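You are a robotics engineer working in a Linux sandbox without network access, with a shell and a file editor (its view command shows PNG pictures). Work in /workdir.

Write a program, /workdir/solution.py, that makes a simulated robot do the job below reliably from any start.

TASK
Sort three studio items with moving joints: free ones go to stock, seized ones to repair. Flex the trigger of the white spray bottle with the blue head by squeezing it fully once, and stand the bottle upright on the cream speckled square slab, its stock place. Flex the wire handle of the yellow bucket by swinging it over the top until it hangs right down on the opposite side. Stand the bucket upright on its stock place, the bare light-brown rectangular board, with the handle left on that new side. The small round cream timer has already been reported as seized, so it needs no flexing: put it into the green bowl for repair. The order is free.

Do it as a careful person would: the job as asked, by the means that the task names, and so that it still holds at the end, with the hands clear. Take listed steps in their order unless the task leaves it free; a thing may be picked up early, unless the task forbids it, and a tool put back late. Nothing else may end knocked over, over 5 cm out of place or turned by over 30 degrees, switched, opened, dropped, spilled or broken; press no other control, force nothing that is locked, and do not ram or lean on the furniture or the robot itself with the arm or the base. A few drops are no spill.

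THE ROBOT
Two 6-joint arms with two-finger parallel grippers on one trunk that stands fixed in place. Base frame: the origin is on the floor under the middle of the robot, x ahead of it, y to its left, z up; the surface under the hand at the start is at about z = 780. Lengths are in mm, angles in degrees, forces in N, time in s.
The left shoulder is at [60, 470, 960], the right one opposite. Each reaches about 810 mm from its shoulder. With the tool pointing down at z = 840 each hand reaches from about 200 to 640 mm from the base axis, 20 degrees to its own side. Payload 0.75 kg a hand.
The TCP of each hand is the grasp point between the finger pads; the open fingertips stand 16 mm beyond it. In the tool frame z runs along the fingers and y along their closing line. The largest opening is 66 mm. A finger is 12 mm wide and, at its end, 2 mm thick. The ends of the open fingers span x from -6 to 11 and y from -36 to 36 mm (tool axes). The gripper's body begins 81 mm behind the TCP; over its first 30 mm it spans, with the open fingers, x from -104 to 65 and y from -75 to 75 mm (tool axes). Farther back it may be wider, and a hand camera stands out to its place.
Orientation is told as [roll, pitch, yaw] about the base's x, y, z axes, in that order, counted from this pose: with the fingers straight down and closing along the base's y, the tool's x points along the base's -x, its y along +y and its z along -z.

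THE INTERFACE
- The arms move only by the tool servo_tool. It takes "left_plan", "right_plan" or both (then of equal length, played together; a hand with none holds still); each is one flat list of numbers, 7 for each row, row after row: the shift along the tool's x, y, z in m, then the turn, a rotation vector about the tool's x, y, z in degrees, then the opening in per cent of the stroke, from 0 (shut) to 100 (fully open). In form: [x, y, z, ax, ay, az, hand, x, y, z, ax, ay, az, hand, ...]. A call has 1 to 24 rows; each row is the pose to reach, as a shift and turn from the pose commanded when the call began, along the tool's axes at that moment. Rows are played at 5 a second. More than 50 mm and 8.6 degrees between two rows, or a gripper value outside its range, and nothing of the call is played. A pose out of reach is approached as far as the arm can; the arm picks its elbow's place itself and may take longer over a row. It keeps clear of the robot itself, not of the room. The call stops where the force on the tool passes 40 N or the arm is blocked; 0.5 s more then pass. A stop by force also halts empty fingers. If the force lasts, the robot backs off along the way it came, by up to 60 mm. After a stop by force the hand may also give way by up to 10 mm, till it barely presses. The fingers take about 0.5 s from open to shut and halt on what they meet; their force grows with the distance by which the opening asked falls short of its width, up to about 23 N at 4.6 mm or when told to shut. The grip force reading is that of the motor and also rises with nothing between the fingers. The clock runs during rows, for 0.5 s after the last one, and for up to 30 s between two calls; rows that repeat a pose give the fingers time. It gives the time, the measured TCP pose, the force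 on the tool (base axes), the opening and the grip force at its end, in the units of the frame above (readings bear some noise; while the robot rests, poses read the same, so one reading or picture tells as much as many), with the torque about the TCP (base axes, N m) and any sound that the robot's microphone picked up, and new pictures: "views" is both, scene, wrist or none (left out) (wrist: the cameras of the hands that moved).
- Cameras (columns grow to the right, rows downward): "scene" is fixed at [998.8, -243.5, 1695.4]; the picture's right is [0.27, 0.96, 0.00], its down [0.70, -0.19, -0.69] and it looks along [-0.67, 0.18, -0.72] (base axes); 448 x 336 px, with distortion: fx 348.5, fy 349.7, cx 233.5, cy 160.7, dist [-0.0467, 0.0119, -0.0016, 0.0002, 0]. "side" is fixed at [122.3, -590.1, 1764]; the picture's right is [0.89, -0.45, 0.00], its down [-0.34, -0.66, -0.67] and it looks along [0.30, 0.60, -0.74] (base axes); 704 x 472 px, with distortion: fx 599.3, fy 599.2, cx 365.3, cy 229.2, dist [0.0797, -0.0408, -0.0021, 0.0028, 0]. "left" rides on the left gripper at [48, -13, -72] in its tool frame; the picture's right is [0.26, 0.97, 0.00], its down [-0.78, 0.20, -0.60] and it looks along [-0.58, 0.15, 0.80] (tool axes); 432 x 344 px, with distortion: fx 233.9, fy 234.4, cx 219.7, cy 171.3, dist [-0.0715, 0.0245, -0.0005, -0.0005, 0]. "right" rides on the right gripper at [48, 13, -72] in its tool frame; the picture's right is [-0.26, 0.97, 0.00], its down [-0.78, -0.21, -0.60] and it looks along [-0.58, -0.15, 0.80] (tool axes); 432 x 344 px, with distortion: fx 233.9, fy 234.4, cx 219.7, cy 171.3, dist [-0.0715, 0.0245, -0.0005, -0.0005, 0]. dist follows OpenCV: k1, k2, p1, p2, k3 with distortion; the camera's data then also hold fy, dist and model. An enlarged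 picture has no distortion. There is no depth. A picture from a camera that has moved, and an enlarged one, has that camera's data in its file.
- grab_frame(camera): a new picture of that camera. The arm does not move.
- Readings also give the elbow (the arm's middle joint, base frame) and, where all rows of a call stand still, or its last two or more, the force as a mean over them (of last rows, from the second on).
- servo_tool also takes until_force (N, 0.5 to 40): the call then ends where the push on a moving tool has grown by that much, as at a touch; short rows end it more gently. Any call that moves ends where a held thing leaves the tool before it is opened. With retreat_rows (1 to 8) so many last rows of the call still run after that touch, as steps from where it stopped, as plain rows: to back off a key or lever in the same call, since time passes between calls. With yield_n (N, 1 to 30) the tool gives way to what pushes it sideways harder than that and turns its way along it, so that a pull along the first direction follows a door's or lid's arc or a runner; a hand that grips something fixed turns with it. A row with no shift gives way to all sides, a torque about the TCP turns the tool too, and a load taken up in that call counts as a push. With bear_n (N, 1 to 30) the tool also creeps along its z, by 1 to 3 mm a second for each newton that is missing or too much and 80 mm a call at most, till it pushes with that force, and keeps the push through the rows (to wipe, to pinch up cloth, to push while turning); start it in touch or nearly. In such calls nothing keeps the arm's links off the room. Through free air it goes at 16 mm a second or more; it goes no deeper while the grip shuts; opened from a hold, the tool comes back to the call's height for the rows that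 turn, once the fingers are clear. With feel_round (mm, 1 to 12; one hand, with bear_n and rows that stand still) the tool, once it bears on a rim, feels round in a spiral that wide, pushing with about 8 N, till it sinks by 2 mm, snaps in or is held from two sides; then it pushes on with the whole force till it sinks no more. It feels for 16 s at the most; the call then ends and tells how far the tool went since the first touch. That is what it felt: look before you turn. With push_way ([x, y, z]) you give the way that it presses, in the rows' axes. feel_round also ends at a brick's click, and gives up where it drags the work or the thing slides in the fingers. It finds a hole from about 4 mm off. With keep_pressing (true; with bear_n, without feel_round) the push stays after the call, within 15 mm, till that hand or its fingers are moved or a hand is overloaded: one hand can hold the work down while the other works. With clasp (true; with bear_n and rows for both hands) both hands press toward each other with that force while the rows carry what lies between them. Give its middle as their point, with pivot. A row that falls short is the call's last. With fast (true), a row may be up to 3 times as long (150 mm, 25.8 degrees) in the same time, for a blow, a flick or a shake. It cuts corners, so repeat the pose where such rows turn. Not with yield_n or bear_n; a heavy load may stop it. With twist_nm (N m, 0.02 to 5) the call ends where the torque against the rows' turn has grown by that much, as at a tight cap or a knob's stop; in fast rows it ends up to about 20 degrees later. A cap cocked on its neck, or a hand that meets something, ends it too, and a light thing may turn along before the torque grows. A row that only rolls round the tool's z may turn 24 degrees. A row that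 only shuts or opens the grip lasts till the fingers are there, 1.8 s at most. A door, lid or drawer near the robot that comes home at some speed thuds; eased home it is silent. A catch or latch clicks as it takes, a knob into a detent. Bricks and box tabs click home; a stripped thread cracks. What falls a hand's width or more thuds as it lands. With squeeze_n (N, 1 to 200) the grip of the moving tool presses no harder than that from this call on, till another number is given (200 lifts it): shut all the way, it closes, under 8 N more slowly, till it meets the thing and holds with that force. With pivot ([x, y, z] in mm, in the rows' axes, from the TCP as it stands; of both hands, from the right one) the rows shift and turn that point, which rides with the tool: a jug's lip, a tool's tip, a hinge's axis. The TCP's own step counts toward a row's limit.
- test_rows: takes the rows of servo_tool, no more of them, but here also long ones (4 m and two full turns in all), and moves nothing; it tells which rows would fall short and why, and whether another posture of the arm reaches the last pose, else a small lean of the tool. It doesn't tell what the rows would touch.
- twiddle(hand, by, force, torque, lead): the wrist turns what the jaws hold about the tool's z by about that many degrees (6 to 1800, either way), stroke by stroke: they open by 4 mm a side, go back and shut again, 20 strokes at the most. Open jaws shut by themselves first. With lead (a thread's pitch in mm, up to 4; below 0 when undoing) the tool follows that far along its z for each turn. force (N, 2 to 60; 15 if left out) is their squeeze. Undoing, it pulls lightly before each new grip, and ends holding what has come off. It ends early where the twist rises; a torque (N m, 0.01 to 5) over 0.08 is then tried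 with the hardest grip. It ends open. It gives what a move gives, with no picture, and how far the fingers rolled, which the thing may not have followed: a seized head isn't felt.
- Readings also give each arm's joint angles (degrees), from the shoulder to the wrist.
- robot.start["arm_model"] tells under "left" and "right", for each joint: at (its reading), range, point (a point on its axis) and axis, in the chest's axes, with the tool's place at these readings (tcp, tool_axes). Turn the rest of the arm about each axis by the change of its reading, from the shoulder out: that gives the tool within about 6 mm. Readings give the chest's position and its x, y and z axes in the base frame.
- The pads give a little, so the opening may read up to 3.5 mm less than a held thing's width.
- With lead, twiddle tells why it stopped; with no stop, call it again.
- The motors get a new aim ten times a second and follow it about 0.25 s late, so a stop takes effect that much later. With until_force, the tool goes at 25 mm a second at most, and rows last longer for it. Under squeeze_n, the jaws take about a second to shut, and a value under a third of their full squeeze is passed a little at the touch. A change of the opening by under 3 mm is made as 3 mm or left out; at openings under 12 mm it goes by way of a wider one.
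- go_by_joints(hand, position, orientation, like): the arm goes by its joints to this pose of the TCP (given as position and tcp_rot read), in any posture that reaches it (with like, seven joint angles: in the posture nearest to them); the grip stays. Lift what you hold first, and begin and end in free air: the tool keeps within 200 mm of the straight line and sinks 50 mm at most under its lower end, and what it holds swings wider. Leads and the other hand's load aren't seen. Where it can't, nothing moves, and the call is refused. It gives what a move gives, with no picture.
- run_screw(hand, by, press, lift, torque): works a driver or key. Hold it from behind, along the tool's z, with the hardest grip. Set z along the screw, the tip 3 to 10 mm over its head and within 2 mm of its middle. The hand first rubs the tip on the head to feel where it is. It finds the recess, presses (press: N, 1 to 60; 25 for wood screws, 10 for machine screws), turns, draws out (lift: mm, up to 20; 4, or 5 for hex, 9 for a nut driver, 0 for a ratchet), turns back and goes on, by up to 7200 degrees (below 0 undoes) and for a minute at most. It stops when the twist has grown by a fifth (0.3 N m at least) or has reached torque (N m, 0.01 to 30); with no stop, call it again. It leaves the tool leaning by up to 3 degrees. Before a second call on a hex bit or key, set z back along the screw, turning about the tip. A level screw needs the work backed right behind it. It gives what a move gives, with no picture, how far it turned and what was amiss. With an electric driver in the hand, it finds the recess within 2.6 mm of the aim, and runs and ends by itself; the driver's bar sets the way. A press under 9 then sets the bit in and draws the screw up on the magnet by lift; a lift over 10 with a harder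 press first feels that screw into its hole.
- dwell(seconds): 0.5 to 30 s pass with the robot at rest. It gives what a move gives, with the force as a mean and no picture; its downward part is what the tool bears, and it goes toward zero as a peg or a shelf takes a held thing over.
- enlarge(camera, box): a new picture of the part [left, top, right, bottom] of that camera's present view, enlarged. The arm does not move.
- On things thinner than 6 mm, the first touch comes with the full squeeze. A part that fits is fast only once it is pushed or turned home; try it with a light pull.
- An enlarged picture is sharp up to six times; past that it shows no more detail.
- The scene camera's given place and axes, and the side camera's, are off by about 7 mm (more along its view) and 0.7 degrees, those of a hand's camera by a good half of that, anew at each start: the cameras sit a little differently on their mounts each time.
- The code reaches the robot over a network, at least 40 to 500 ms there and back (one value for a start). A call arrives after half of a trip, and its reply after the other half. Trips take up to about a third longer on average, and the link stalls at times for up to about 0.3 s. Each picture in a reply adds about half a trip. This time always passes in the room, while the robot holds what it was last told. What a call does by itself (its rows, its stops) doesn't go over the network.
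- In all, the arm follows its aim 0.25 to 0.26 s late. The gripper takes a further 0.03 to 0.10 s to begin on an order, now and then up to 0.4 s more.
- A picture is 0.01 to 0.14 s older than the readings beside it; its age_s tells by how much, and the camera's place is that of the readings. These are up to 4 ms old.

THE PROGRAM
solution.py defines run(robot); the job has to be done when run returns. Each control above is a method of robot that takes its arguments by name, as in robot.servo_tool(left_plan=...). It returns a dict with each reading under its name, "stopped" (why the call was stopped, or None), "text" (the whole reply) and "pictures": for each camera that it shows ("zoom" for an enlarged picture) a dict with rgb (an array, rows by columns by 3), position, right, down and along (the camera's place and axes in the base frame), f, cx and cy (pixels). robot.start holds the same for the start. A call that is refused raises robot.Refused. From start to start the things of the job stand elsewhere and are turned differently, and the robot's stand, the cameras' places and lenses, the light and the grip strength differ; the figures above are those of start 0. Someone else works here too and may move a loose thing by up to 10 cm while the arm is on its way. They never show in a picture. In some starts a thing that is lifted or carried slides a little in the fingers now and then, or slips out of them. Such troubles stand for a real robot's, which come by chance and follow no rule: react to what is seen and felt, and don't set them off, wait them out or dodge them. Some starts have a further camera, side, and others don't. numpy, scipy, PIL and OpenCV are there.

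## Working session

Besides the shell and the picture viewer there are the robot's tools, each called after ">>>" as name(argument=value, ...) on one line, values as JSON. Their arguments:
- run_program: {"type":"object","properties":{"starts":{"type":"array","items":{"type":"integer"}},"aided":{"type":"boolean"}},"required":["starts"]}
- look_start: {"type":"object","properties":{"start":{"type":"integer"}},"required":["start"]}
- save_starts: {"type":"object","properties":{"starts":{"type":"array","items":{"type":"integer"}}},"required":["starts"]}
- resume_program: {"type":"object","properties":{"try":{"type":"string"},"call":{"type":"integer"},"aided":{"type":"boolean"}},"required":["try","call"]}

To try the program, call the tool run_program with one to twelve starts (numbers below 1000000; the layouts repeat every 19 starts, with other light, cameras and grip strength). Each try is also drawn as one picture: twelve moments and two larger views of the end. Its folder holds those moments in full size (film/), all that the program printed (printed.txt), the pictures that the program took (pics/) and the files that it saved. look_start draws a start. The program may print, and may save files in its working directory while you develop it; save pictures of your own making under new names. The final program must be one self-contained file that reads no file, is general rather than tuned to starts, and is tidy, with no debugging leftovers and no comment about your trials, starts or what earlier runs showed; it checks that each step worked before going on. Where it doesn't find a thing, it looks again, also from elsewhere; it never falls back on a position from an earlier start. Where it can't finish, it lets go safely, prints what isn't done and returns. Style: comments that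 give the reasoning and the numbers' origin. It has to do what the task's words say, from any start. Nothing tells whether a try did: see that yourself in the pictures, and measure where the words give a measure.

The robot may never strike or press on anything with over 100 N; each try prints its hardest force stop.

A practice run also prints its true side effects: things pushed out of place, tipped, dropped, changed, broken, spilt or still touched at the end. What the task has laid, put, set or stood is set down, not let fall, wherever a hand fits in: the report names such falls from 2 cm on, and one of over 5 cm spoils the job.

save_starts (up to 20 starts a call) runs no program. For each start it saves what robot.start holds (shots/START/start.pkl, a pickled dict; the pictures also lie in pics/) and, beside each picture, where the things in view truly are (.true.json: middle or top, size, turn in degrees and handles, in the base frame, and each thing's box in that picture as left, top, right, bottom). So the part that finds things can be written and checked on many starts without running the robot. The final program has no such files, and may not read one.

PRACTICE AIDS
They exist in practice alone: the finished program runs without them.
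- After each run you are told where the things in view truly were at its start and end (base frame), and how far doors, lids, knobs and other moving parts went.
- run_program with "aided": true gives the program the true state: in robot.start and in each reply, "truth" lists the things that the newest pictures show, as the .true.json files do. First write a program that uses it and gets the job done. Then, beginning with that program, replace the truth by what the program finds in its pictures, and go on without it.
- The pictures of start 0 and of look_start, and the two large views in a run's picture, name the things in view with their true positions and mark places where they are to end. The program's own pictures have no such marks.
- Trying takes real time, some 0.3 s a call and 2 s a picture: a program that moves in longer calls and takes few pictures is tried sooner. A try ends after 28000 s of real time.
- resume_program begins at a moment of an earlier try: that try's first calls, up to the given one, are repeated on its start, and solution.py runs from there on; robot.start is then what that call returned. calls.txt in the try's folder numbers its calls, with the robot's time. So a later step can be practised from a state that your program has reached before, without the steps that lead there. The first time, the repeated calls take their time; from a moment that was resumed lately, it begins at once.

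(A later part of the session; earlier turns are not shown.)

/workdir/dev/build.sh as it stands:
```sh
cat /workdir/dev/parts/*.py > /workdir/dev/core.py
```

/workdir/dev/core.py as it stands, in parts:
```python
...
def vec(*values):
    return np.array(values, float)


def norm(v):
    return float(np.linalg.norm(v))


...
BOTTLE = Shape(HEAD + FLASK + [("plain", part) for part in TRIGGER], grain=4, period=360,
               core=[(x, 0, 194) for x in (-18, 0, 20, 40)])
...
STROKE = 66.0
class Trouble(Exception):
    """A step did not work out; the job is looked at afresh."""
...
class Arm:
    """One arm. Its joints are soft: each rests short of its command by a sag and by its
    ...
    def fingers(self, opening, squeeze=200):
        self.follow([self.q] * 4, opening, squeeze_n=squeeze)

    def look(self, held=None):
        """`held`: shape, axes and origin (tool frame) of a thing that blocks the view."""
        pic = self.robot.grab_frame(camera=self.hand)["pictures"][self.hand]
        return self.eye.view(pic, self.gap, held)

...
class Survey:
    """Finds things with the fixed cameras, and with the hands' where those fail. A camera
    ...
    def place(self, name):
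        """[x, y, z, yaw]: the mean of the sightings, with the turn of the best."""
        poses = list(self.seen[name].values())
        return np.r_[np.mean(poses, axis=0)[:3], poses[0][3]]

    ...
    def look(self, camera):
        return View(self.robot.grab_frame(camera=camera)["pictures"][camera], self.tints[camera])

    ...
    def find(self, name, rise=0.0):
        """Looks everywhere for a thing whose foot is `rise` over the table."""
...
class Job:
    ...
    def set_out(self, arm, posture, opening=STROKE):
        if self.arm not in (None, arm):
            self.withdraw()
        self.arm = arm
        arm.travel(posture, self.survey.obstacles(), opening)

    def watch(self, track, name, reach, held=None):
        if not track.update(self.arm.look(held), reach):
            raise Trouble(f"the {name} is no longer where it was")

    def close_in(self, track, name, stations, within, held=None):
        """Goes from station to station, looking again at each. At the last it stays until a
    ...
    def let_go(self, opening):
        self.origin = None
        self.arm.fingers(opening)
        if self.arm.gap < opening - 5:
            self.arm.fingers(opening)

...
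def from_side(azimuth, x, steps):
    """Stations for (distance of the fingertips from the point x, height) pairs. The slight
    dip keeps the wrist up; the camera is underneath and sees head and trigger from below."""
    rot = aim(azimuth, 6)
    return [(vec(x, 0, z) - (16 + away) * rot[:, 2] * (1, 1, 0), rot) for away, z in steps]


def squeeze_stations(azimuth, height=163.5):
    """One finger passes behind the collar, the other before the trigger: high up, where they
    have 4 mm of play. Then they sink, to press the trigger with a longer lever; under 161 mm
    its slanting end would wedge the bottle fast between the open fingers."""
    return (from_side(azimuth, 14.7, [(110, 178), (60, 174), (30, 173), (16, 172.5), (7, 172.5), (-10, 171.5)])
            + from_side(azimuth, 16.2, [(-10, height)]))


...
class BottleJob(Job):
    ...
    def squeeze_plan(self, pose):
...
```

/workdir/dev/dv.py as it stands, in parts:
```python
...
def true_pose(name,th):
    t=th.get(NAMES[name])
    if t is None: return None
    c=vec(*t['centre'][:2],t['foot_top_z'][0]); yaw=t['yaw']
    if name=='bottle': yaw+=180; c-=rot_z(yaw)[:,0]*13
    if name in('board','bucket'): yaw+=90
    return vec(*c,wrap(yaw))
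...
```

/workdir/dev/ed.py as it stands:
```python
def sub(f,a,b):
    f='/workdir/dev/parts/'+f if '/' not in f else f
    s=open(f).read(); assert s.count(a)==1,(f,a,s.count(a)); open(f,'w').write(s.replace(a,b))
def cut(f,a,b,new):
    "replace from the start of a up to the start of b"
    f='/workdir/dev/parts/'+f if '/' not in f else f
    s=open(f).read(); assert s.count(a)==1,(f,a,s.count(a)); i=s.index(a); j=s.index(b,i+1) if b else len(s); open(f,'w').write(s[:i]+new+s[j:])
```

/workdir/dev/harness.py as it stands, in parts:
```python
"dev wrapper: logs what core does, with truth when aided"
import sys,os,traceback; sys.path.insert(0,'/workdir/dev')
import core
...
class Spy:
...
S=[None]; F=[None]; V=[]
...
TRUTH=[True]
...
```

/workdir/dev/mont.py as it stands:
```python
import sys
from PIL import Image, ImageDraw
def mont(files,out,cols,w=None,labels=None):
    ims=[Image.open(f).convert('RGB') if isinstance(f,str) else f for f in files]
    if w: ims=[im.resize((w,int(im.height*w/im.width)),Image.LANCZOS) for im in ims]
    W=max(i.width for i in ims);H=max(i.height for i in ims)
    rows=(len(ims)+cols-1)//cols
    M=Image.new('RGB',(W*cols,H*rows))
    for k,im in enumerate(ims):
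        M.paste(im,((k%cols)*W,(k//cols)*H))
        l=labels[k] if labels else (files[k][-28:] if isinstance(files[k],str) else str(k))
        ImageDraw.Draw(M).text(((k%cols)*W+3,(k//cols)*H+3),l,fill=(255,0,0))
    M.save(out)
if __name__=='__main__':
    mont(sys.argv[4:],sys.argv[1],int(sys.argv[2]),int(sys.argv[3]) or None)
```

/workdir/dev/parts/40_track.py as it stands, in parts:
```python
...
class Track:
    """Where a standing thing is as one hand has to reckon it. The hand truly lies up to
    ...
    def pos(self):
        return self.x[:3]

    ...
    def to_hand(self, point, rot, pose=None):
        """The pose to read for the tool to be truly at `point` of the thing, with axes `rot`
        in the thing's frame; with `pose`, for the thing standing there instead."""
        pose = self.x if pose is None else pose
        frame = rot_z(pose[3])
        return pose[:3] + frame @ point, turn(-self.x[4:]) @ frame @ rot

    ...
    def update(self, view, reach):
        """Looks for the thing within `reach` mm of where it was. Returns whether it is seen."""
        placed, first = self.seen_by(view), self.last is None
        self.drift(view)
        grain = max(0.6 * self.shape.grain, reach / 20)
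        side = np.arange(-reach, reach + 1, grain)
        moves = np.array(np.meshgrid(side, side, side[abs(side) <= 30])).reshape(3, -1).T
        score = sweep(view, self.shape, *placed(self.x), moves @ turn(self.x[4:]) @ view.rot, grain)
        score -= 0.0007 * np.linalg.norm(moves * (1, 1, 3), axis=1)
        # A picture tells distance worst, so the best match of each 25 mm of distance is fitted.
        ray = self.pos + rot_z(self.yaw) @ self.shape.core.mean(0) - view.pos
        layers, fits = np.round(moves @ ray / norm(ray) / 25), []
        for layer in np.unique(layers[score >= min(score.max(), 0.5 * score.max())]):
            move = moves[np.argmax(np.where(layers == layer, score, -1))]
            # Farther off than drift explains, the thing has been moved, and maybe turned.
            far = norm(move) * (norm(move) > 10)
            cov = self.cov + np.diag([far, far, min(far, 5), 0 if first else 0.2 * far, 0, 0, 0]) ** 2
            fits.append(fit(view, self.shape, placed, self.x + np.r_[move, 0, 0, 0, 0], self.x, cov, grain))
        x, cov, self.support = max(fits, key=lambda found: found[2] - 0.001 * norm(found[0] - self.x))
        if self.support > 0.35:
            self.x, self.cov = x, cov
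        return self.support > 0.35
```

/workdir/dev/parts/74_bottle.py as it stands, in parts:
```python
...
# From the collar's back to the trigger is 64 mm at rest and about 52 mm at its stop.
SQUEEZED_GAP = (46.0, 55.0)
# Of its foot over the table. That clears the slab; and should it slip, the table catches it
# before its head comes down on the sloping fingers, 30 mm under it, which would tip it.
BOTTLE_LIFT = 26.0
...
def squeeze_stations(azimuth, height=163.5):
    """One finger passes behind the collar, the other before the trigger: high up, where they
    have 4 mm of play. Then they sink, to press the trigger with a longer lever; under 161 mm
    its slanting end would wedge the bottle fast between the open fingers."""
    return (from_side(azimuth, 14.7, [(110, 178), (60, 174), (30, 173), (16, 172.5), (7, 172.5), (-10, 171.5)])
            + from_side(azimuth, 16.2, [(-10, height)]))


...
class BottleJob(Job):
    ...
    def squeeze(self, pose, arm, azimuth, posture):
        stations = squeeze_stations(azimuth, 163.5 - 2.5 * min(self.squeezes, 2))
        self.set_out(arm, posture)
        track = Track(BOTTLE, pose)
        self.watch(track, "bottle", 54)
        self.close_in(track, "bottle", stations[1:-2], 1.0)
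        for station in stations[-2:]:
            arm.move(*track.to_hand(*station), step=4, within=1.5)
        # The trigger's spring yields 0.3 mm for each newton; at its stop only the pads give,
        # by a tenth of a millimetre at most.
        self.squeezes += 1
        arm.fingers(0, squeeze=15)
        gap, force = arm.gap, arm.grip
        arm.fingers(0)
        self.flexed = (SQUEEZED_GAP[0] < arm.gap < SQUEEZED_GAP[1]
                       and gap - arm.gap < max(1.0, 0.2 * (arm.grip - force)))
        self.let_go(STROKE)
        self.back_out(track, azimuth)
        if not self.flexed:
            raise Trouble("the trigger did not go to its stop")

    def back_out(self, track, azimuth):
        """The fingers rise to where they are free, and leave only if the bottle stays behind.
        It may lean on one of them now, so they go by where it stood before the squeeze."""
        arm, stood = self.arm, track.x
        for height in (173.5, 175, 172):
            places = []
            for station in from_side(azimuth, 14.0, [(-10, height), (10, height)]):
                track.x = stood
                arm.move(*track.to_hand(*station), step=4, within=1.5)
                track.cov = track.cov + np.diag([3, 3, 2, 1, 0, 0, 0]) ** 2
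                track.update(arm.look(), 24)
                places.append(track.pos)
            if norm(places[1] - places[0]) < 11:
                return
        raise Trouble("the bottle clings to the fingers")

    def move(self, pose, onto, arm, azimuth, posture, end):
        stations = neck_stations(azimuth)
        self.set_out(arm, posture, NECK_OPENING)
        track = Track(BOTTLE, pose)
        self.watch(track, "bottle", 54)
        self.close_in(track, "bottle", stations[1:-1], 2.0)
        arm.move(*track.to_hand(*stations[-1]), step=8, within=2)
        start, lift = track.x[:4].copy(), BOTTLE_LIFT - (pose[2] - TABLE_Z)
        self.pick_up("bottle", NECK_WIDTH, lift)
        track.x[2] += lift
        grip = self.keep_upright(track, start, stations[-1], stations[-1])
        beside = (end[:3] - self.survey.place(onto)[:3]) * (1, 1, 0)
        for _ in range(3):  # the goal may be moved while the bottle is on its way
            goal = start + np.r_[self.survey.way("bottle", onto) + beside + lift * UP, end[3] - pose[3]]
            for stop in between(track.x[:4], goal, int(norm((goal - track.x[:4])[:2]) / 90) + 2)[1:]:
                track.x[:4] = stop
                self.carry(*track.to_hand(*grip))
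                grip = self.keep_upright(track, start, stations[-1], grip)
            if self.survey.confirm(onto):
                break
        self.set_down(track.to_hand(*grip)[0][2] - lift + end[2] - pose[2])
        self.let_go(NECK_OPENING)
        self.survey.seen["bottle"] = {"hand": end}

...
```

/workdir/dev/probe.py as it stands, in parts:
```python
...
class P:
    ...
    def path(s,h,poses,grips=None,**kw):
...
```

>>> resume_program(try="047_start329", call=178, aided=true)

```text
start 329: the program ran to its end; ended at 251 s after 39 calls; force stops 0; side effects: mister is still touched; picture: runs/050_start329/film.png
truly, at the start (base frame, mm): kitchen timer middle [320.0, 220.0, 797.0], turned 49.0 degrees; scrap bowl middle [294.0, 367.0, 806.0], turned 178.0 degrees; reclaim bucket handle middle [297.0, -240.0, 1018.0], turned to 93.0 degrees (shut 93.0, open -93.0); trigger of the water sprayer middle [520.0, 103.0, 939.0], turned to -0.0 degrees (shut 0.0, open 22.0); water sprayer middle [521.0, 74.0, 882.0], turned -87.0 degrees; kiln shelf middle [490.0, 301.0, 785.0], turned 104.0 degrees; reclaim bucket middle [430.0, -240.0, 912.0], turned -90.0 degrees; spare board middle [350.0, 20.0, 783.0], turned -90.0 degrees; dial middle [320.0, 220.0, 828.0], turned to 0.0 degrees (shut 0.0, open 355.0); pat of clay middle [553.0, -496.0, 800.0], turned -2.0 degrees; pat of clay middle [553.0, -400.0, 800.0], turned -90.0 degrees
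truly, at the end (base frame, mm): kitchen timer middle [294.0, 367.0, 804.0], turned 73.0 degrees; scrap bowl middle [294.0, 367.0, 806.0], turned 178.0 degrees; reclaim bucket handle middle [297.0, -240.0, 1018.0], turned to 93.0 degrees (shut 93.0, open -93.0); trigger of the water sprayer middle [526.0, 96.0, 938.0], turned to -0.0 degrees (shut 0.0, open 22.0); water sprayer middle [528.0, 63.0, 883.0], turned -86.0 degrees; kiln shelf middle [490.0, 301.0, 785.0], turned 104.0 degrees; reclaim bucket middle [430.0, -240.0, 912.0], turned -90.0 degrees; spare board middle [350.0, 20.0, 783.0], turned -90.0 degrees; clay slab middle [728.0, 4.0, 796.0], turned -90.0 degrees; sgraffito tool middle [723.0, 174.0, 794.0], turned -80.0 degrees; ware board middle [727.0, -8.0, 783.0], turned -90.0 degrees; pencil middle [722.0, 201.0, 784.0], turned -33.0 degrees; paper pattern middle [670.0, 290.0, 781.0], its own corners [[541.0, 327.0, 780.0], [618.0, 169.0, 780.0], [789.0, 252.0, 786.0], [727.0, 380.0, 787.0]], 100% lying open; slip brush middle [702.0, -192.0, 841.0], turned -56.0 degrees; slip tub middle [862.0, 178.0, 852.0], turned -90.0 degrees; slip cup middle [742.0, -192.0, 808.0], turned -90.0 degrees
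truly, parts that move: reclaim bucket handle turns from 93 (shut) to -93 (open) degrees: 93 at the start, 93 to 93 on the way, 93 at the end; trigger of the water sprayer turns from 0 (shut) to 22 (open) degrees: -0 at the start, -0 to -0 on the way, -0 at the end; dial turns from 0 (shut) to 355 (open) degrees: 0 at the start, 0 to 0 on the way, 0 at the end
start [0. 0. 0.] [521.0, 68.0, 883.0] -86.0 3 trig [518.0, 100.0, 939.0] -0.0
wait [0. 0. 0.] [522.0, 68.0, 883.0] -86.0 4 trig [518.0, 100.0, 938.0] -0.0
wait [0. 0. 0.] [524.0, 67.0, 883.0] -86.0 5 trig [518.0, 101.0, 939.0] -0.0
wait [0. 0. 0.] [524.0, 68.0, 884.0] -86.0 5 trig [518.0, 101.0, 939.0] -0.0
(0, -2, -2) [-0.2 -2.2 -2.1] [524.0, 65.0, 883.0] -86.0 5 trig [520.0, 98.0, 938.0] -0.0
(0, -4, -2) [ 0.6 -3.7 -1.9] [525.0, 64.0, 883.0] -86.0 4 trig [521.0, 96.0, 938.0] -0.0
(0, -6, -2) [-0.1 -5.8 -1.6] [525.0, 62.0, 883.0] -86.0 3 trig [521.0, 94.0, 939.0] -0.0
(0, -8, -2) [ 0.2 -8.2 -1.7] [525.0, 61.0, 883.0] -86.0 3 trig [521.0, 92.0, 939.0] -0.0
(0, -4, -2) [-0.4 -3.6 -1.1] [525.0, 64.0, 883.0] -86.0 4 trig [521.0, 97.0, 938.0] -0.0
(4, -4, -2) [ 4.4 -2.9 -1.1] [527.0, 64.0, 883.0] -86.0 4 trig [525.0, 97.0, 938.0] -0.0
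(8, -4, -2) [ 7.7 -3.6 -3.1] [529.0, 63.0, 883.0] -86.0 3 trig [526.0, 96.0, 938.0] -0.0
```

```bash
cd /workdir/dev; cat > /tmp/e.py <<'E'
import sys; sys.path.insert(0,'/workdir/dev')
from ed import *
sub('40_track.py','''        layers, fits = np.round(moves @ ray / norm(ray) / 25), []
        for layer in np.unique(layers[score >= min(score.max(), 0.5 * score.max())]):
            move = moves[np.argmax(np.where(layers == layer, score, -1))]
''','''        layers, fits = np.round(moves @ ray / norm(ray) / 25), []
        best = [moves[np.argmax(np.where(layers == layer, score, -1))]
                for layer in np.unique(layers[score >= min(score.max(), 0.5 * score.max())])]
        for move in [np.zeros(3), *best]:
''')
E
python3 /tmp/e.py; sh build.sh
cat > e_exit.py <<'E'
import sys; sys.path.insert(0,'/workdir/dev')
import harness,core
from harness import *
def go(robot,cases):
    S[0]=r=Spy(robot); F[0]=open('log.txt','w'); harness.TRUTH[0]=False
    arms={h:Arm(r,h) for h in('left','right')}; sv=Survey(r,arms)
    for n in('bottle','bucket','timer','bowl'): sv.find(n)
    job=BottleJob(arms,sv); pose=sv.place('bottle'); plan=job.squeeze_plan(pose)
    if not plan: print('no plan'); return
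    arm,az,post=plan; job.set_out(arm,post); track=Track(BOTTLE,pose); job.watch(track,'bottle',54)
    def st():
        r.grab_frame(camera=arm.hand); t=r.th['water sprayer']; return vec(*t['centre'],t.get('tilt',0),t['yaw'])
    f=lambda d:'(%d,%d t%d)'%(d[0],d[1],d[3])
    out=[arm.hand]
    try:
      for k,(x,h) in enumerate(cases):
        S_=squeeze_stations(az)
        job.close_in(track,'bottle',S_[1:-2] if k==0 else S_[2:-2],1.0)
        b0=st(); p0=true_pose('bottle',r.th)
        for s in S_[-2:]: arm.move(*track.to_hand(*s),step=4,within=1.5)
        arm.fingers(0,squeeze=15); arm.fingers(0); g=arm.gap; job.let_go(STROKE); b1=st()
        a,b=(track.to_hand(*s) for s in from_side(az,16.2+x,[(-10,h),(14,h)]))
        d=(arm.pos-track.to_hand(*S_[-1])[0])*(1,1,0)
        arm.move(a[0]+d,a[1],step=4,within=1.5); b2=st(); z=arm.pos[2]-track.pos[2]
        arm.move(b[0]+d,b[1],step=4,within=1.5); b3=st(); o=b1*(1,1,1,0,1)
        out.append(f'\n {x} {h}({z:.0f}) rel{f(b1-b0)} up{f(b2-o)} out{f(b3-o)}')
        arm.move(*track.to_hand(*from_side(az,14.7,[(40,170)])[0]),step=8); r.dwell(seconds=1)
        if st()[3]>10: break
        track.x[:4]+=(true_pose('bottle',r.th)-p0)*(1,1,0,1)
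        track.cov=track.cov+np.diag([2,2,1,1,0,0,0])**2; track.update(arm.look(),24)
    except Trouble as e: out.append(str(e))
    print(*out); pickle.dump((S[0].start,S[0].pics),open('spy.pkl','wb'))
E
cat > ../solution.py <<'E'
import sys; sys.path.insert(0,'/workdir/dev')
from e_exit import go
def run(robot): go(robot,[(1,169.5),(0,169.5),(2,169.5),(1,168),(1,171),(1,169.5),(0,169.5),(2,169.5),(1,168),(1,171)])
E
```

```text
(no output)
```

>>> run_program(starts=[329,328,209,318], aided=true)

```text
start 329: the program ran to its end; ended at 371 s after 315 calls; force stops 0; side effects: none; picture: runs/051_start329/film.png
truly, at the start (base frame, mm): kitchen timer middle [320.0, 220.0, 797.0], turned 49.0 degrees; scrap bowl middle [294.0, 367.0, 806.0], turned 178.0 degrees; reclaim bucket handle middle [297.0, -240.0, 1018.0], turned to 93.0 degrees (shut 93.0, open -93.0); trigger of the water sprayer middle [520.0, 103.0, 939.0], turned to -0.0 degrees (shut 0.0, open 22.0); water sprayer middle [521.0, 74.0, 882.0], turned -87.0 degrees; kiln shelf middle [490.0, 301.0, 785.0], turned 104.0 degrees; reclaim bucket middle [430.0, -240.0, 912.0], turned -90.0 degrees; spare board middle [350.0, 20.0, 783.0], turned -90.0 degrees; dial middle [320.0, 220.0, 828.0], turned to 0.0 degrees (shut 0.0, open 355.0); pat of clay middle [553.0, -496.0, 800.0], turned -2.0 degrees; pat of clay middle [553.0, -400.0, 800.0], turned -90.0 degrees
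truly, at the end (base frame, mm): kitchen timer middle [320.0, 220.0, 797.0], turned 49.0 degrees; scrap bowl middle [294.0, 367.0, 806.0], turned 178.0 degrees; reclaim bucket handle middle [297.0, -240.0, 1018.0], turned to 93.0 degrees (shut 93.0, open -93.0); trigger of the water sprayer middle [504.0, 64.0, 939.0], turned to -0.0 degrees (shut 0.0, open 22.0); water sprayer middle [504.0, 34.0, 882.0], turned -90.0 degrees; kiln shelf middle [490.0, 301.0, 785.0], turned 104.0 degrees; reclaim bucket middle [430.0, -240.0, 912.0], turned -90.0 degrees; spare board middle [350.0, 20.0, 783.0], turned -90.0 degrees; dial middle [320.0, 220.0, 828.0], turned to 0.0 degrees (shut 0.0, open 355.0); clay slab middle [728.0, 4.0, 796.0], turned -90.0 degrees; ware board middle [727.0, -8.0, 783.0], turned -90.0 degrees; sgraffito tool middle [723.0, 174.0, 794.0], turned -80.0 degrees; pencil middle [722.0, 201.0, 784.0], turned -33.0 degrees; paper pattern middle [670.0, 290.0, 781.0], its own corners [[541.0, 327.0, 780.0], [618.0, 169.0, 780.0], [789.0, 252.0, 786.0], [727.0, 380.0, 787.0]], 100% lying open; slip brush middle [702.0, -192.0, 841.0], turned -56.0 degrees; slip cup middle [742.0, -192.0, 808.0], turned -90.0 degrees
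truly, parts that move: reclaim bucket handle turns from 93 (shut) to -93 (open) degrees: 93 at the start, 93 to 93 on the way, 93 at the end; trigger of the water sprayer turns from 0 (shut) to 22 (open) degrees: -0 at the start, -0 to 22 on the way, -0 at the end; dial turns from 0 (shut) to 355 (open) degrees: 0 at the start, 0 to 0 on the way, 0 at the end
left 
 1 169.5(171) rel(1,-1 t0) up(0,2 t1) out(-1,1 t1) 
 0 169.5(170) rel(0,-4 t0) up(0,0 t0) out(-1,0 t0) 
 2 169.5(169) rel(0,-4 t0) up(0,2 t1) out(0,2 t1) 
 1 168(167) rel(-3,-4 t0) up(0,2 t1) out(1,1 t1) 
 1 171(171) rel(-2,-3 t0) up(0,0 t0) out(-1,1 t1) 
 1 169.5(169) rel(-2,-5 t0) up(0,1 t1) out(-1,0 t0) 
 0 169.5(169) rel(-2,-6 t0) up(0,1 t1) out(0,0 t1) 
 2 169.5(171) rel(-2,-5 t0) up(1,3 t2) out(0,1 t2) 
 1 168(169) rel(-2,-4 t0) up(1,1 t1) out(1,1 t0) 
 1 171(171) rel(0,-2 t0) up(-1,1 t1) out(-2,2 t2)

start 328: the program ran to its end; ended at 407 s after 340 calls; force stops 2, the hardest at 40 N; side effects: none; picture: runs/051_start328/film.png
truly, at the start (base frame, mm): kitchen timer middle [313.0, 160.0, 797.0], turned 102.0 degrees; scrap bowl middle [373.0, 400.0, 806.0], turned 15.0 degrees; reclaim bucket handle middle [347.0, -290.0, 1018.0], turned to 93.0 degrees (shut 93.0, open -93.0); trigger of the water sprayer middle [570.0, 42.0, 939.0], turned to -0.0 degrees (shut 0.0, open 22.0); water sprayer middle [570.0, 13.0, 882.0], turned -90.0 degrees; kiln shelf middle [510.0, 220.0, 785.0], turned -90.0 degrees; reclaim bucket middle [480.0, -290.0, 912.0], turned -90.0 degrees; spare board middle [400.0, -30.0, 783.0], turned -90.0 degrees
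truly, at the end (base frame, mm): kitchen timer middle [313.0, 160.0, 797.0], turned 102.0 degrees; scrap bowl middle [373.0, 400.0, 806.0], turned 15.0 degrees; reclaim bucket handle middle [347.0, -290.0, 1018.0], turned to 93.0 degrees (shut 93.0, open -93.0); trigger of the water sprayer middle [561.0, 27.0, 939.0], turned to -0.0 degrees (shut 0.0, open 22.0); water sprayer middle [556.0, -2.0, 882.0], turned -101.0 degrees; kiln shelf middle [510.0, 220.0, 785.0], turned -90.0 degrees; reclaim bucket middle [480.0, -290.0, 912.0], turned -90.0 degrees; spare board middle [399.0, -30.0, 783.0], turned -90.0 degrees; dial middle [313.0, 160.0, 828.0], turned to 0.0 degrees (shut 0.0, open 355.0); clay slab middle [778.0, -46.0, 796.0], turned -90.0 degrees; ware board middle [777.0, -58.0, 783.0], turned -90.0 degrees; sgraffito tool middle [773.0, 124.0, 794.0], turned -80.0 degrees; pencil middle [772.0, 151.0, 784.0], turned -33.0 degrees; paper pattern middle [720.0, 240.0, 781.0], its own corners [[591.0, 277.0, 780.0], [668.0, 119.0, 780.0], [839.0, 202.0, 786.0], [777.0, 330.0, 787.0]], 100% lying open; slip brush middle [752.0, -242.0, 841.0], turned -56.0 degrees; slip cup middle [792.0, -242.0, 808.0], turned -90.0 degrees
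truly, parts that move: reclaim bucket handle turns from 93 (shut) to -93 (open) degrees: 93 at the start, 93 to 93 on the way, 93 at the end; trigger of the water sprayer turns from 0 (shut) to 22 (open) degrees: -0 at the start, -0 to 22 on the way, -0 at the end; dial turns from 0 (shut) to 355 (open) degrees: 0 at the start, 0 to 0 on the way, 0 at the end
right 
 1 169.5(168) rel(-1,0 t0) up(0,0 t0) out(-1,-2 t1) 
 0 169.5(168) rel(0,0 t0) up(0,-1 t1) out(-1,-4 t0) 
 2 169.5(168) rel(-1,0 t0) up(0,1 t1) out(-1,-2 t1) 
 1 168(168) rel(-1,1 t0) up(0,1 t0) out(-2,-3 t0) 
 1 171(169) rel(0,-1 t0) up(0,-1 t1) out(-4,-1 t2) 
 1 169.5(164) rel(-1,0 t0) up(0,0 t0) out(0,0 t0) 
 0 169.5(170) rel(1,1 t0) up(0,0 t0) out(-1,0 t0) 
 2 169.5(169) rel(1,1 t0) up(0,1 t1) out(-1,-1 t0) 
 1 168(169) rel(0,1 t0) up(0,0 t0) out(0,0 t0) 
 1 171(171) rel(0,1 t0) up(0,0 t0) out(0,0 t0)

start 209: the program ran to its end; ended at 320 s after 304 calls; force stops 0; side effects: none; picture: runs/051_start209/film.png
truly, at the start (base frame, mm): kitchen timer middle [304.0, 220.0, 797.0], turned 9.0 degrees; scrap bowl middle [324.0, 389.0, 806.0], turned 92.0 degrees; reclaim bucket handle middle [347.0, -240.0, 1018.0], turned to 93.0 degrees (shut 93.0, open -93.0); trigger of the water sprayer middle [570.0, 92.0, 939.0], turned to -0.0 degrees (shut 0.0, open 22.0); water sprayer middle [570.0, 63.0, 882.0], turned -90.0 degrees; kiln shelf middle [531.0, 311.0, 785.0], turned -85.0 degrees; reclaim bucket middle [480.0, -240.0, 912.0], turned -90.0 degrees; spare board middle [400.0, 20.0, 783.0], turned -90.0 degrees; dial middle [304.0, 220.0, 828.0], turned to 0.0 degrees (shut 0.0, open 355.0)
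truly, at the end (base frame, mm): kitchen timer middle [304.0, 220.0, 797.0], turned 9.0 degrees; scrap bowl middle [324.0, 389.0, 806.0], turned 92.0 degrees; reclaim bucket handle middle [347.0, -240.0, 1018.0], turned to 93.0 degrees (shut 93.0, open -93.0); trigger of the water sprayer middle [570.0, 75.0, 939.0], turned to -0.0 degrees (shut 0.0, open 22.0); water sprayer middle [559.0, 48.0, 882.0], turned -113.0 degrees; kiln shelf middle [531.0, 311.0, 785.0], turned -85.0 degrees; reclaim bucket middle [480.0, -240.0, 912.0], turned -90.0 degrees; spare board middle [400.0, 20.0, 783.0], turned -90.0 degrees; dial middle [304.0, 220.0, 828.0], turned to 0.0 degrees (shut 0.0, open 355.0); clay slab middle [778.0, 4.0, 796.0], turned -90.0 degrees; sgraffito tool middle [773.0, 174.0, 794.0], turned -80.0 degrees; ware board middle [777.0, -8.0, 783.0], turned -90.0 degrees; pencil middle [772.0, 201.0, 784.0], turned -33.0 degrees; paper pattern middle [720.0, 290.0, 781.0], its own corners [[591.0, 327.0, 780.0], [668.0, 169.0, 780.0], [839.0, 252.0, 786.0], [777.0, 380.0, 787.0]], 100% lying open; slip brush middle [752.0, -192.0, 841.0], turned -56.0 degrees; slip cup middle [792.0, -192.0, 808.0], turned -90.0 degrees
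truly, parts that move: reclaim bucket handle turns from 93 (shut) to -93 (open) degrees: 93 at the start, 93 to 93 on the way, 93 at the end; trigger of the water sprayer turns from 0 (shut) to 22 (open) degrees: -0 at the start, -0 to 22 on the way, -0 at the end; dial turns from 0 (shut) to 355 (open) degrees: 0 at the start, 0 to 0 on the way, 0 at the end
left 
 1 169.5(169) rel(-1,-1 t0) up(0,1 t0) out(-1,0 t0) 
 0 169.5(169) rel(0,0 t0) up(0,0 t0) out(-1,-2 t0) 
 2 169.5(170) rel(0,0 t0) up(0,2 t1) out(-1,0 t0) 
 1 168(169) rel(0,0 t0) up(1,0 t0) out(0,-1 t0) 
 1 171(171) rel(-2,-1 t0) up(1,-1 t1) out(1,-2 t0) 
 1 169.5(170) rel(0,1 t0) up(-1,1 t1) out(-1,-1 t0) 
 0 169.5(169) rel(0,-2 t0) up(0,0 t0) out(-1,-1 t0) 
 2 169.5(169) rel(0,-1 t0) up(0,2 t1) out(-1,0 t0) 
 1 168(168) rel(-1,-2 t0) up(0,1 t0) out(-2,-2 t0) 
 1 171(171) rel(0,1 t0) up(1,1 t1) out(0,-1 t0)

start 318: the program ran to its end; ended at 340 s after 323 calls; force stops 0; side effects: none; picture: runs/051_start318/film.png
truly, at the start (base frame, mm): kitchen timer middle [300.0, 164.0, 797.0], turned -68.0 degrees; scrap bowl middle [350.0, 310.0, 806.0], turned -90.0 degrees; reclaim bucket handle middle [347.0, -290.0, 1018.0], turned to 93.0 degrees (shut 93.0, open -93.0); trigger of the water sprayer middle [570.0, 42.0, 939.0], turned to -0.0 degrees (shut 0.0, open 22.0); water sprayer middle [570.0, 13.0, 882.0], turned -90.0 degrees; kiln shelf middle [554.0, 264.0, 785.0], turned 83.0 degrees; reclaim bucket middle [480.0, -290.0, 912.0], turned -90.0 degrees; spare board middle [400.0, -30.0, 783.0], turned -90.0 degrees
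truly, at the end (base frame, mm): kitchen timer middle [300.0, 164.0, 797.0], turned -68.0 degrees; scrap bowl middle [350.0, 310.0, 806.0], turned -90.0 degrees; reclaim bucket handle middle [347.0, -290.0, 1018.0], turned to 93.0 degrees (shut 93.0, open -93.0); trigger of the water sprayer middle [565.0, -6.0, 939.0], turned to -0.0 degrees (shut 0.0, open 22.0); water sprayer middle [557.0, -34.0, 882.0], turned -105.0 degrees; kiln shelf middle [554.0, 264.0, 785.0], turned 83.0 degrees; reclaim bucket middle [480.0, -290.0, 912.0], turned -90.0 degrees; spare board middle [400.0, -30.0, 783.0], turned -90.0 degrees; dial middle [300.0, 164.0, 828.0], turned to 0.0 degrees (shut 0.0, open 355.0); clay slab middle [778.0, -46.0, 796.0], turned -90.0 degrees; ware board middle [777.0, -58.0, 783.0], turned -90.0 degrees; sgraffito tool middle [773.0, 124.0, 794.0], turned -80.0 degrees; pencil middle [772.0, 151.0, 784.0], turned -33.0 degrees; slip brush middle [752.0, -242.0, 841.0], turned -56.0 degrees; paper pattern middle [720.0, 240.0, 781.0], its own corners [[591.0, 277.0, 780.0], [668.0, 119.0, 780.0], [839.0, 202.0, 786.0], [777.0, 330.0, 787.0]], 100% lying open; slip cup middle [792.0, -242.0, 808.0], turned -90.0 degrees
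truly, parts that move: reclaim bucket handle turns from 93 (shut) to -93 (open) degrees: 93 at the start, 93 to 93 on the way, 93 at the end; trigger of the water sprayer turns from 0 (shut) to 22 (open) degrees: -0 at the start, -0 to 22 on the way, -0 at the end; dial turns from 0 (shut) to 355 (open) degrees: 0 at the start, 0 to 0 on the way, 0 at the end
right 
 1 169.5(169) rel(-2,2 t0) up(0,1 t1) out(0,-5 t0) 
 0 169.5(168) rel(0,1 t0) up(0,0 t0) out(-2,-5 t1) 
 2 169.5(168) rel(-2,0 t0) up(0,1 t2) out(0,-2 t1) 
 1 168(169) rel(0,-1 t0) up(1,1 t1) out(0,-1 t0) 
 1 171(173) rel(0,-1 t0) up(-1,0 t3) out(-4,-3 t1) 
 1 169.5(170) rel(0,-1 t0) up(0,-2 t3) out(1,-8 t1) 
 0 169.5(171) rel(-1,-1 t0) up(1,-2 t3) out(0,-8 t0) 
 2 169.5(169) rel(1,-1 t0) up(0,2 t1) out(-14,3 t8) 
 1 168(169) rel(-1,-2 t0) up(0,0 t1) out(0,-4 t0) 
 1 171(171) rel(0,-1 t0) up(0,1 t1) out(-1,0 t0)
```

```bash
cd /workdir/dev; cat > /tmp/e.py <<'E'
import sys; sys.path.insert(0,'/workdir/dev')
from ed import *
cut('74_bottle.py','    def back_out(','    def move(self, pose','''    def back_out(self, track, azimuth, squeezed_at):
        """The release has centred the bottle between the fingers, wherever they have given way
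        to. They rise till the trigger has play, but stay 6 mm clear of the head. A touch of
        0.2 N would drag the bottle over, so if it follows them, they take it back and try
        again a little to one side."""
        arm, stood = self.arm, track.x.copy()
        stood[:2] += (arm.pos - track.to_hand(*squeezed_at)[0])[:2]
        for aside, height in ((0.5, 168.5), (-2, 167), (3, 167), (-5, 167), (6, 167)):
            places = []
            for station in from_side(azimuth, SQUEEZE_X + aside, [(-10, height), (14, height)]):
                track.x = stood
                arm.move(*track.to_hand(*station), step=4, within=1.5)
                track.cov = track.cov + np.diag([3, 3, 2, 3, 0, 0, 0]) ** 2
                seen = track.update(arm.look(), 24)
                places.append(track.pos)
            if seen and norm(places[1] - places[0]) < 13:
                return
        raise Trouble("the bottle clings to the fingers")

''')
sub('74_bottle.py','self.back_out(track, azimuth)','self.back_out(track, azimuth, stations[-1])')
sub('74_bottle.py','from_side(azimuth, 16.2, [(-10, height)]))','from_side(azimuth, SQUEEZE_X, [(-10, height)]))')
sub('74_bottle.py','SQUEEZED_GAP = (46.0, 55.0)\n','SQUEEZED_GAP = (46.0, 55.0)\nSQUEEZE_X = 16.2  # midway between the two\n')
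sub('74_bottle.py','(7, 172.5), (-10, 171.5)]','(7, 172.5), (-10, 170.5)]')
E
python3 /tmp/e.py; sh build.sh; cd ..; awk '/done: spray/{p=1} p' runs/047_start324/log.txt | grep -v "sight\|confirm\|TRUE handle" | cut -c1-165 | sed -n 1,75p
```

```text
231 357s PRINT done: spray bottle flexed and on the slab
240 384s travel right p [ 210.9 -360.  1082.5] q [ 96. -37. 138. -56. 104.  12.] gap 66.0 grip 0.1 F [ 0.2 10.3  4. ]
241 384s   track bucket True [ 475.1 -410.9  779.     0.    -0.6    0.8    0.2] sup 0.76
241 384s match_handle -1 0.0 [0.91, -3.0, -93.0]
241 384s plan ('right', (array([ 474.3, -399.8,  781.1,   -3. ]), 1, -15, -35, 'board', -25))
242 386s travel right p [ 214.5 -346.2 1086.7] q [ 93. -32. 134. -56. 104.  14.] gap 66.0 grip 0.0 F [ -2.2 -11.1  -4.1]
243 386s   track bucket+h True [ 476.7 -410.6  785.2   -2.8   -0.4   -0.2    0.1] sup 0.75
245 390s   track bucket+h True [ 475.5 -408.3  786.3   -2.8   -0.5   -0.9    0.1] sup 0.56
247 392s   track bucket+h True [ 476.4 -406.8  784.9   -2.4   -0.6   -1.     0.1] sup 0.59
249 395s   track bucket+h True [ 476.5 -406.2  784.5   -2.2   -0.8   -0.9    0.1] sup 0.61
249 395s close_in bucket err [0.1 0.4 1.1]
251 397s   track bucket+h True [ 476.7 -405.8  784.    -2.1   -1.1   -0.5    0. ] sup 0.61
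253 401s   follow -83: roller 0.91+0.73 d [-0.1 -2.5] sw -85.5 rim 0.54 d [-0.2 -0.   0.2] -> [ 479.  -406.   784.    -2.2   -1.4    0.5    0.2]
255 404s   TRUE bucket [ 487. -391.  912.  -91.    0.]
255 404s   follow -72: roller 0.60+0.71 d [-0.1 -5.5] sw -75.3 rim 0.53 d [-0.2 -0.  -0.8] -> [ 483.9 -406.4  781.2   -2.4   -1.6    0.7    0.1]
257 407s   TRUE bucket [ 497. -395.  912.  -89.    0.]
257 407s   follow -68: roller 0.07+0.05 d [0.2 0.2] sw -63.2 rim 0.59 d [ 3.5 -6.1 -1. ] -> [ 487.4 -412.4  780.2   -3.    -1.5    0.8    0.2]
259 409s   follow -60: roller 0.14+0.11 d [ 2.1 -0.5] sw -55.8 rim 0.62 d [ 2.7  0.5 -0.8] -> [ 490.1 -411.9  779.4   -2.7   -1.9    0.5    0.5]
260 412s fingers right (30.0,) {} p [ 362.  -400.5 1104.6] q [ 45. -33. 134. -69.  61.  -4.] gap 29.9 grip 0.1 F [ 3.3  1.9 -4.5]
263 415s   follow -53: roller 0.26+0.22 d [2.1 1.8] sw -48.0 rim 0.56 d [-0.1  0.6 -0.6] -> [ 490.  -411.4  778.7   -2.6   -2.     0.3    0.5]
265 417s   follow -47: roller 0.29+0.21 d [-2.   4.8] sw -41.2 rim 0.50 d [-0.6  0.4 -0.8] -> [ 489.4 -411.   777.9   -2.6   -2.2   -0.     0.6]
267 420s   follow -40: roller 0.30+0.33 d [ 5.1 -0.3] sw -35.2 rim 0.49 d [-0.4  0.7  0.1] -> [ 489.  -410.4  778.    -2.6   -2.3   -0.2    0.6]
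269 422s   follow -33: roller 0.37+0.34 d [4.4 1.5] sw -28.5 rim 0.44 d [0.1 1.  0.8] -> [ 489.1 -409.4  778.8   -2.4   -2.5   -0.2    0.7]
271 425s   follow -27: roller 0.34+0.35 d [0.6 3.9] sw -21.3 rim 0.41 d [1.7 1.1 0.3] -> [ 490.8 -408.3  779.1   -2.3   -2.7   -0.     0.9]
273 428s   follow -20: roller 0.30+0.33 d [-1.9  2.5] sw -14.4 rim 0.54 d [ 1.5  0.5 -0.6] -> [ 492.3 -407.7  778.5   -2.2   -2.9    0.3    0.9]
275 430s   follow -13: roller 0.25+0.23 d [5.1 1.1] sw -14.5 rim 0.66 d [0.  0.7 1.3] -> [ 492.3 -407.1  779.8   -2.1   -3.     0.3    1.1]
277 433s   follow -7: roller 0.27+0.31 d [4.1 1.5] sw -2.0 rim 0.67 d [-0.   0.3  0.9] -> [ 492.3 -406.7  780.7   -2.    -3.1    0.1    1.2]
279 435s   follow 0: roller 0.26+0.20 d [ 5.  -7.7] sw -1.8 rim 0.66 d [ 0.  -0.1  0. ] -> [ 492.3 -406.8  780.7   -2.    -3.1    0.1    1.2]
281 438s   follow 0: roller 0.25+0.31 d [0.3 0.3] sw 3.9 rim 0.64 d [ 0.1 -0.   0.2] -> [ 492.4 -406.9  780.9   -2.    -3.     0.2    1.2]
283 440s   follow 0: roller 0.26+0.27 d [5.7 5.7] sw -4.7 rim 0.66 d [ 0.2 -0.   0.1] -> [ 492.6 -406.9  781.    -2.    -3.     0.3    1.2]
287 446s fingers right (0,) {} p [ 494.2 -401.4 1173.7] q [ -12.   -1.   88.   56.   76. -120.] gap 0.0 grip 23.0 F [-0.9  1.   2.1]
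288 446s PRINT bucket handle swung over and bucket on the board: the fingers missed the handle; looking again
289 449s fingers right (14.0,) {} p [ 494.9 -402.1 1172.9] q [ -12.   -1.   88.   56.   76. -120.] gap 13.9 grip 0.0 F [ 0.2 -2.1  2.6]
292 458s travel right p [ 300.2 -468.5 1156.7] q [  0. -19.  91.   0. 109.   0.] gap 13.9 grip 0.1 F [ 7.2 -1.4  2. ]
299 468s travel right p [ 377.1 -357.7 1238.5] q [ 48. -23.  98. -56.  79. -33.] gap 66.0 grip 0.0 F [7.9 8.9 9.3]
300 468s   track bucket True [ 488.6 -400.8  778.7   -2.1   -0.2    0.     0. ] sup 0.54
300 468s match_handle 0 -2.0579940056294532 [0.4, -2.06, 4.0]
302 468s match_handle 1 -2.0579940056294532 [0.35, -5.06, 93.0]
304 468s match_handle 1 -2.0579940056294532 [0, 0, 0]
305 474s travel right p [ 229.1 -358.  1085.9] q [ 89. -35. 136. -58. 100.  10.] gap 66.0 grip 0.1 F [ 2.7 12.5  1.7]
306 474s   track bucket True [ 492.3 -416.6  780.4   -2.    -0.7    0.4    0.1] sup 0.77
306 474s match_handle -1 -2.0579940056294532 [0.85, -2.06, -93.0]
306 474s plan ('right', (array([ 491.5, -404.6,  781.1,   -2.1]), 1, -15, -35, 'board', -25))
307 477s travel right p [ 230.1 -355.1 1086.6] q [ 88. -35. 136. -58.  99.  10.] gap 66.0 grip 0.0 F [-2.7 -8.4 -5.7]
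308 477s   track bucket+h True [ 493.9 -415.3  784.8   -2.    -0.5   -0.3    0.2] sup 0.74
310 480s   track bucket+h True [ 492.7 -413.3  786.1   -2.    -0.6   -1.     0.2] sup 0.55
312 483s   track bucket+h True [ 493.4 -411.4  784.9   -1.6   -0.7   -1.1    0.2] sup 0.60
316 488s   track bucket+h True [ 493.6 -410.8  784.2   -1.3   -1.    -0.9    0.2] sup 0.62
316 488s close_in bucket err [-0.1  0.3  0.4]
319 493s   track bucket+h True [ 493.8 -410.4  784.3   -1.2   -1.2   -0.6    0.2] sup 0.62
321 496s   follow -83: roller 0.85+0.74 d [ 0.1 -2.2] sw -86.3 rim 0.54 d [-0.2 -0.   0.4] -> [ 495.7 -410.3  784.5   -1.3   -1.4    0.3    0.4]
323 499s   TRUE bucket [ 502. -396.  912.  -90.    0.]
323 499s   follow -72: roller 0.60+0.72 d [ 0.5 -4.8] sw -75.0 rim 0.54 d [-0.3  0.  -1. ] -> [ 499.9 -409.9  781.9   -1.3   -1.7    0.6    0.4]
325 502s   TRUE bucket [ 511. -398.  912.  -89.    0.]
325 502s   follow -68: roller 0.12+0.06 d [0.6 0.3] sw -62.9 rim 0.60 d [ 2.9 -5.1 -1. ] -> [ 502.9 -415.   780.9   -1.9   -1.6    0.8    0.5]
327 505s   follow -60: roller 0.15+0.11 d [0.3 5.9] sw -56.9 rim 0.65 d [ 2.8  1.2 -0.9] -> [ 505.7 -413.8  780.    -1.5   -1.9    0.4    0.8]
328 508s fingers right (30.0,) {} p [ 378.2 -404.9 1103.1] q [ 40. -31. 133. -69.  56.  -6.] gap 29.9 grip 0.1 F [ 2.5  2.9 -7.4]
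331 510s   follow -53: roller 0.28+0.22 d [-2.1  6.2] sw -48.0 rim 0.56 d [-0.2  0.3 -1.2] -> [ 505.5 -413.5  778.8   -1.5   -2.     0.1    0.8]
333 513s   follow -47: roller 0.28+0.20 d [-1.9  2.1] sw -41.2 rim 0.50 d [-0.5  0.3 -0.6] -> [ 504.9 -413.2  778.2   -1.5   -2.1   -0.2    0.8]
335 516s   follow -40: roller 0.33+0.32 d [5.6 3.7] sw -35.1 rim 0.49 d [-0.4  0.8  0.3] -> [ 504.6 -412.4  778.4   -1.4   -2.3   -0.4    0.9]
337 518s   follow -33: roller 0.37+0.34 d [0.7 1.8] sw -28.4 rim 0.44 d [0.  1.  0.9] -> [ 504.6 -411.4  779.3   -1.3   -2.4   -0.4    1. ]
339 521s   follow -27: roller 0.34+0.32 d [5.1 1.4] sw -20.9 rim 0.42 d [1.4 1.2 0.3] -> [ 506.  -410.2  779.6   -1.1   -2.7   -0.3    1.1]
341 523s   follow -20: roller 0.29+0.32 d [0.1 4.4] sw -14.8 rim 0.55 d [ 1.6  0.  -0.7] -> [ 507.6 -410.2  778.9   -1.1   -2.7    0.1    1.1]
343 526s   follow -13: roller 0.25+0.31 d [1.3 1.8] sw -8.0 rim 0.67 d [-0.3  0.5  2. ] -> [ 507.3 -409.6  780.8   -1.    -2.8   -0.     1.3]
345 529s   follow -7: roller 0.25+0.23 d [ 2.2 -2.2] sw -6.1 rim 0.67 d [0.  0.4 0.9] -> [ 507.3 -409.2  781.7   -0.9   -2.9   -0.1    1.5]
347 532s   follow 0: roller 0.26+0.31 d [-1.4  1.7] sw 4.2 rim 0.66 d [ 0.3 -0.  -0. ] -> [ 507.6 -409.3  781.7   -0.9   -2.8    0.     1.4]
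349 534s   follow 0: roller 0.25+0.29 d [-4.   0.9] sw 5.1 rim 0.64 d [ 0.1 -0.1  0.1] -> [ 507.7 -409.3  781.8   -0.9   -2.8    0.1    1.4]
351 536s   follow 0: roller 0.25+0.30 d [-0.1 -0.7] sw 4.7 rim 0.66 d [ 0.1 -0.1  0.2] -> [ 507.8 -409.4  781.9   -0.9   -2.7    0.1    1.4]
355 542s fingers right (0,) {} p [ 508.1 -404.2 1172. ] q [ -12.    3.   83.   56.   78. -119.] gap 0.0 grip 22.8 F [-8.1  3.2 -5.2]
356 542s PRINT bucket handle swung over and bucket on the board: the fingers missed the handle; looking again
357 546s fingers right (14.0,) {} p [ 508.2 -404.1 1172.5] q [ -12.    3.   83.   56.   78. -119.] gap 13.9 grip 0.0 F [ 0.   1.7 -0.4]
360 555s travel right p [ 299.7 -468.6 1159.5] q [  0. -20.  91.   0. 109.   1.] gap 13.9 grip 0.0 F [ 3.6 -1.5 -1.5]
367 564s travel right p [ 389.5 -364.2 1239.5] q [ 44. -22.  98. -54.  75. -36.] gap 66.0 grip 0.0 F [8.3 7.4 8.7]
368 564s   track bucket True [ 500.7 -403.9  780.    -1.2   -0.     0.     0. ] sup 0.54
368 564s match_handle 0 -1.1990749463080732 [0.5, -4.2, -4.0]
```

```bash
cd /workdir; awk '/^368 /{p=1} p' runs/047_start324/log.txt | grep -v "sight\|confirm" | cut -c1-150 | sed -n 5,30p; grep "TRUE handle" runs/047_start324/log.txt | head -8; cd runs/047_start324;  python3 ../../dev/mont.py ../../dev/m.png 4 400 v251.jpg v253.jpg v255.jpg v257.jpg ../047_start330/$(cd ../047_start330; grep -B4 -m1 "follow -83" log.txt | grep "track bucket" | tail -1 | awk '{printf "v%03d.jpg",$1}') $(cd ../047_start330; grep -m3 "follow -" log.txt | awk '{printf "../047_start330/v%03d.jpg ",$1}')
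```

```text
373 572s travel right p [ 245.  -364.6 1084.5] q [ 83. -37. 138. -60.  95.   6.] gap 66.0 grip 0.0 F [ 5.5 11.   2.3]
374 572s   track bucket True [ 505.2 -419.7  779.5   -1.2   -0.8    0.4    0.1] sup 0.76
374 572s match_handle -1 -1.1990749463080732 [0.84, -4.2, -93.0]
374 572s plan ('right', (array([ 505. , -408.1,  781. ,   -4.2]), 1, -15, -35, 'board', -25))
375 574s travel right p [ 244.  -349.2 1086.6] q [ 84. -32. 134. -59.  97.  10.] gap 66.0 grip 0.1 F [-0.2 -9.8 -5.4]
376 574s   track bucket+h True [ 505.7 -423.6  784.7   -2.9   -0.6   -0.3   -0.9] sup 0.73
378 577s   track bucket+h True [ 505.6 -420.8  785.9   -2.9   -0.5   -1.    -0.9] sup 0.57
380 580s   track bucket+h True [ 506.3 -424.   784.8   -4.9   -0.6   -1.2   -0.9] sup 0.61
382 582s   track bucket+h True [ 505.7 -426.   784.4   -6.1   -0.6   -1.4   -0.9] sup 0.64
384 585s   track bucket+h True [ 505.  -426.4  784.6   -6.2   -0.6   -1.5   -0.9] sup 0.65
384 585s close_in bucket err [ 0.6  0.2 -0.1]
387 589s   track bucket+h True [ 505.5 -425.5  784.1   -6.1   -0.7   -1.5   -0.7] sup 0.64
389 592s   TRUE handle [83.8]
389 592s   follow -83: roller 0.84+0.82 d [ 1.5 -2. ] sw -84.2 rim 0.55 d [0.1 0.4 2.1] -> [ 507.7 -423.9  785.9   -5.9   -0.9    0.1   -0.8]
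391 596s   TRUE handle [70.7]
391 596s   follow -72: roller 0.65+0.75 d [ 1.2 -2.3] sw -72.4 rim 0.06 d [-0.1  0.1 -0.2] -> [ 509.9 -423.   785.1   -5.8   -1.2    0.2   -0.8]
393 598s   TRUE bucket [ 513. -400.  912.  -89.    0.]
393 598s   TRUE handle [65.6]
393 598s   follow -68: roller 0.68+0.81 d [ 1.  -2.6] sw -67.2 rim 0.03 d [ 0.  -0.1  0.6] -> [ 512.3 -422.2  783.9   -5.3   -0.8    0.2   -1.2]
395 601s   follow -60: roller 0.35+0.34 d [-2. 12.] sw -65.0 rim 0.64 d [-3.4  2.8 -2.8] -> [ 508.9 -419.4  781.1   -5.3   -1.4   -0.1   -2. ]
396 604s fingers right (30.0,) {} p [ 388.9 -405.8 1107.2] q [ 39. -28. 130. -68.  57.  -7.] gap 30.3 grip 0.3 F [ 4.5  0.6 -7.4]
397 604s   TRUE handle [57.4]
399 606s   TRUE handle [55.1]
399 606s   follow -53: roller 0.75+0.63 d [ 2.5 -8.5] sw -53.8 rim 0.05 d [ 0.4 -0.1  0.5] -> [ 515.4 -417.4  775.4   -4.4   -0.8    0.4   -3.1]
401 609s   TRUE handle [47.8]
401 609s   follow -47: roller 0.72+0.65 d [3.8 1. ] sw -47.3 rim 0.03 d [-0.3  0.  -0.3] -> [ 515.2 -413.6  776.5   -3.8   -0.7    0.5   -3.5]
253 401s   TRUE handle [85.1]
255 404s   TRUE handle [75.]
257 407s   TRUE handle [93.]
321 496s   TRUE handle [85.8]
323 499s   TRUE handle [74.5]
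325 502s   TRUE handle [93.]
389 592s   TRUE handle [83.8]
391 596s   TRUE handle [70.7]
```

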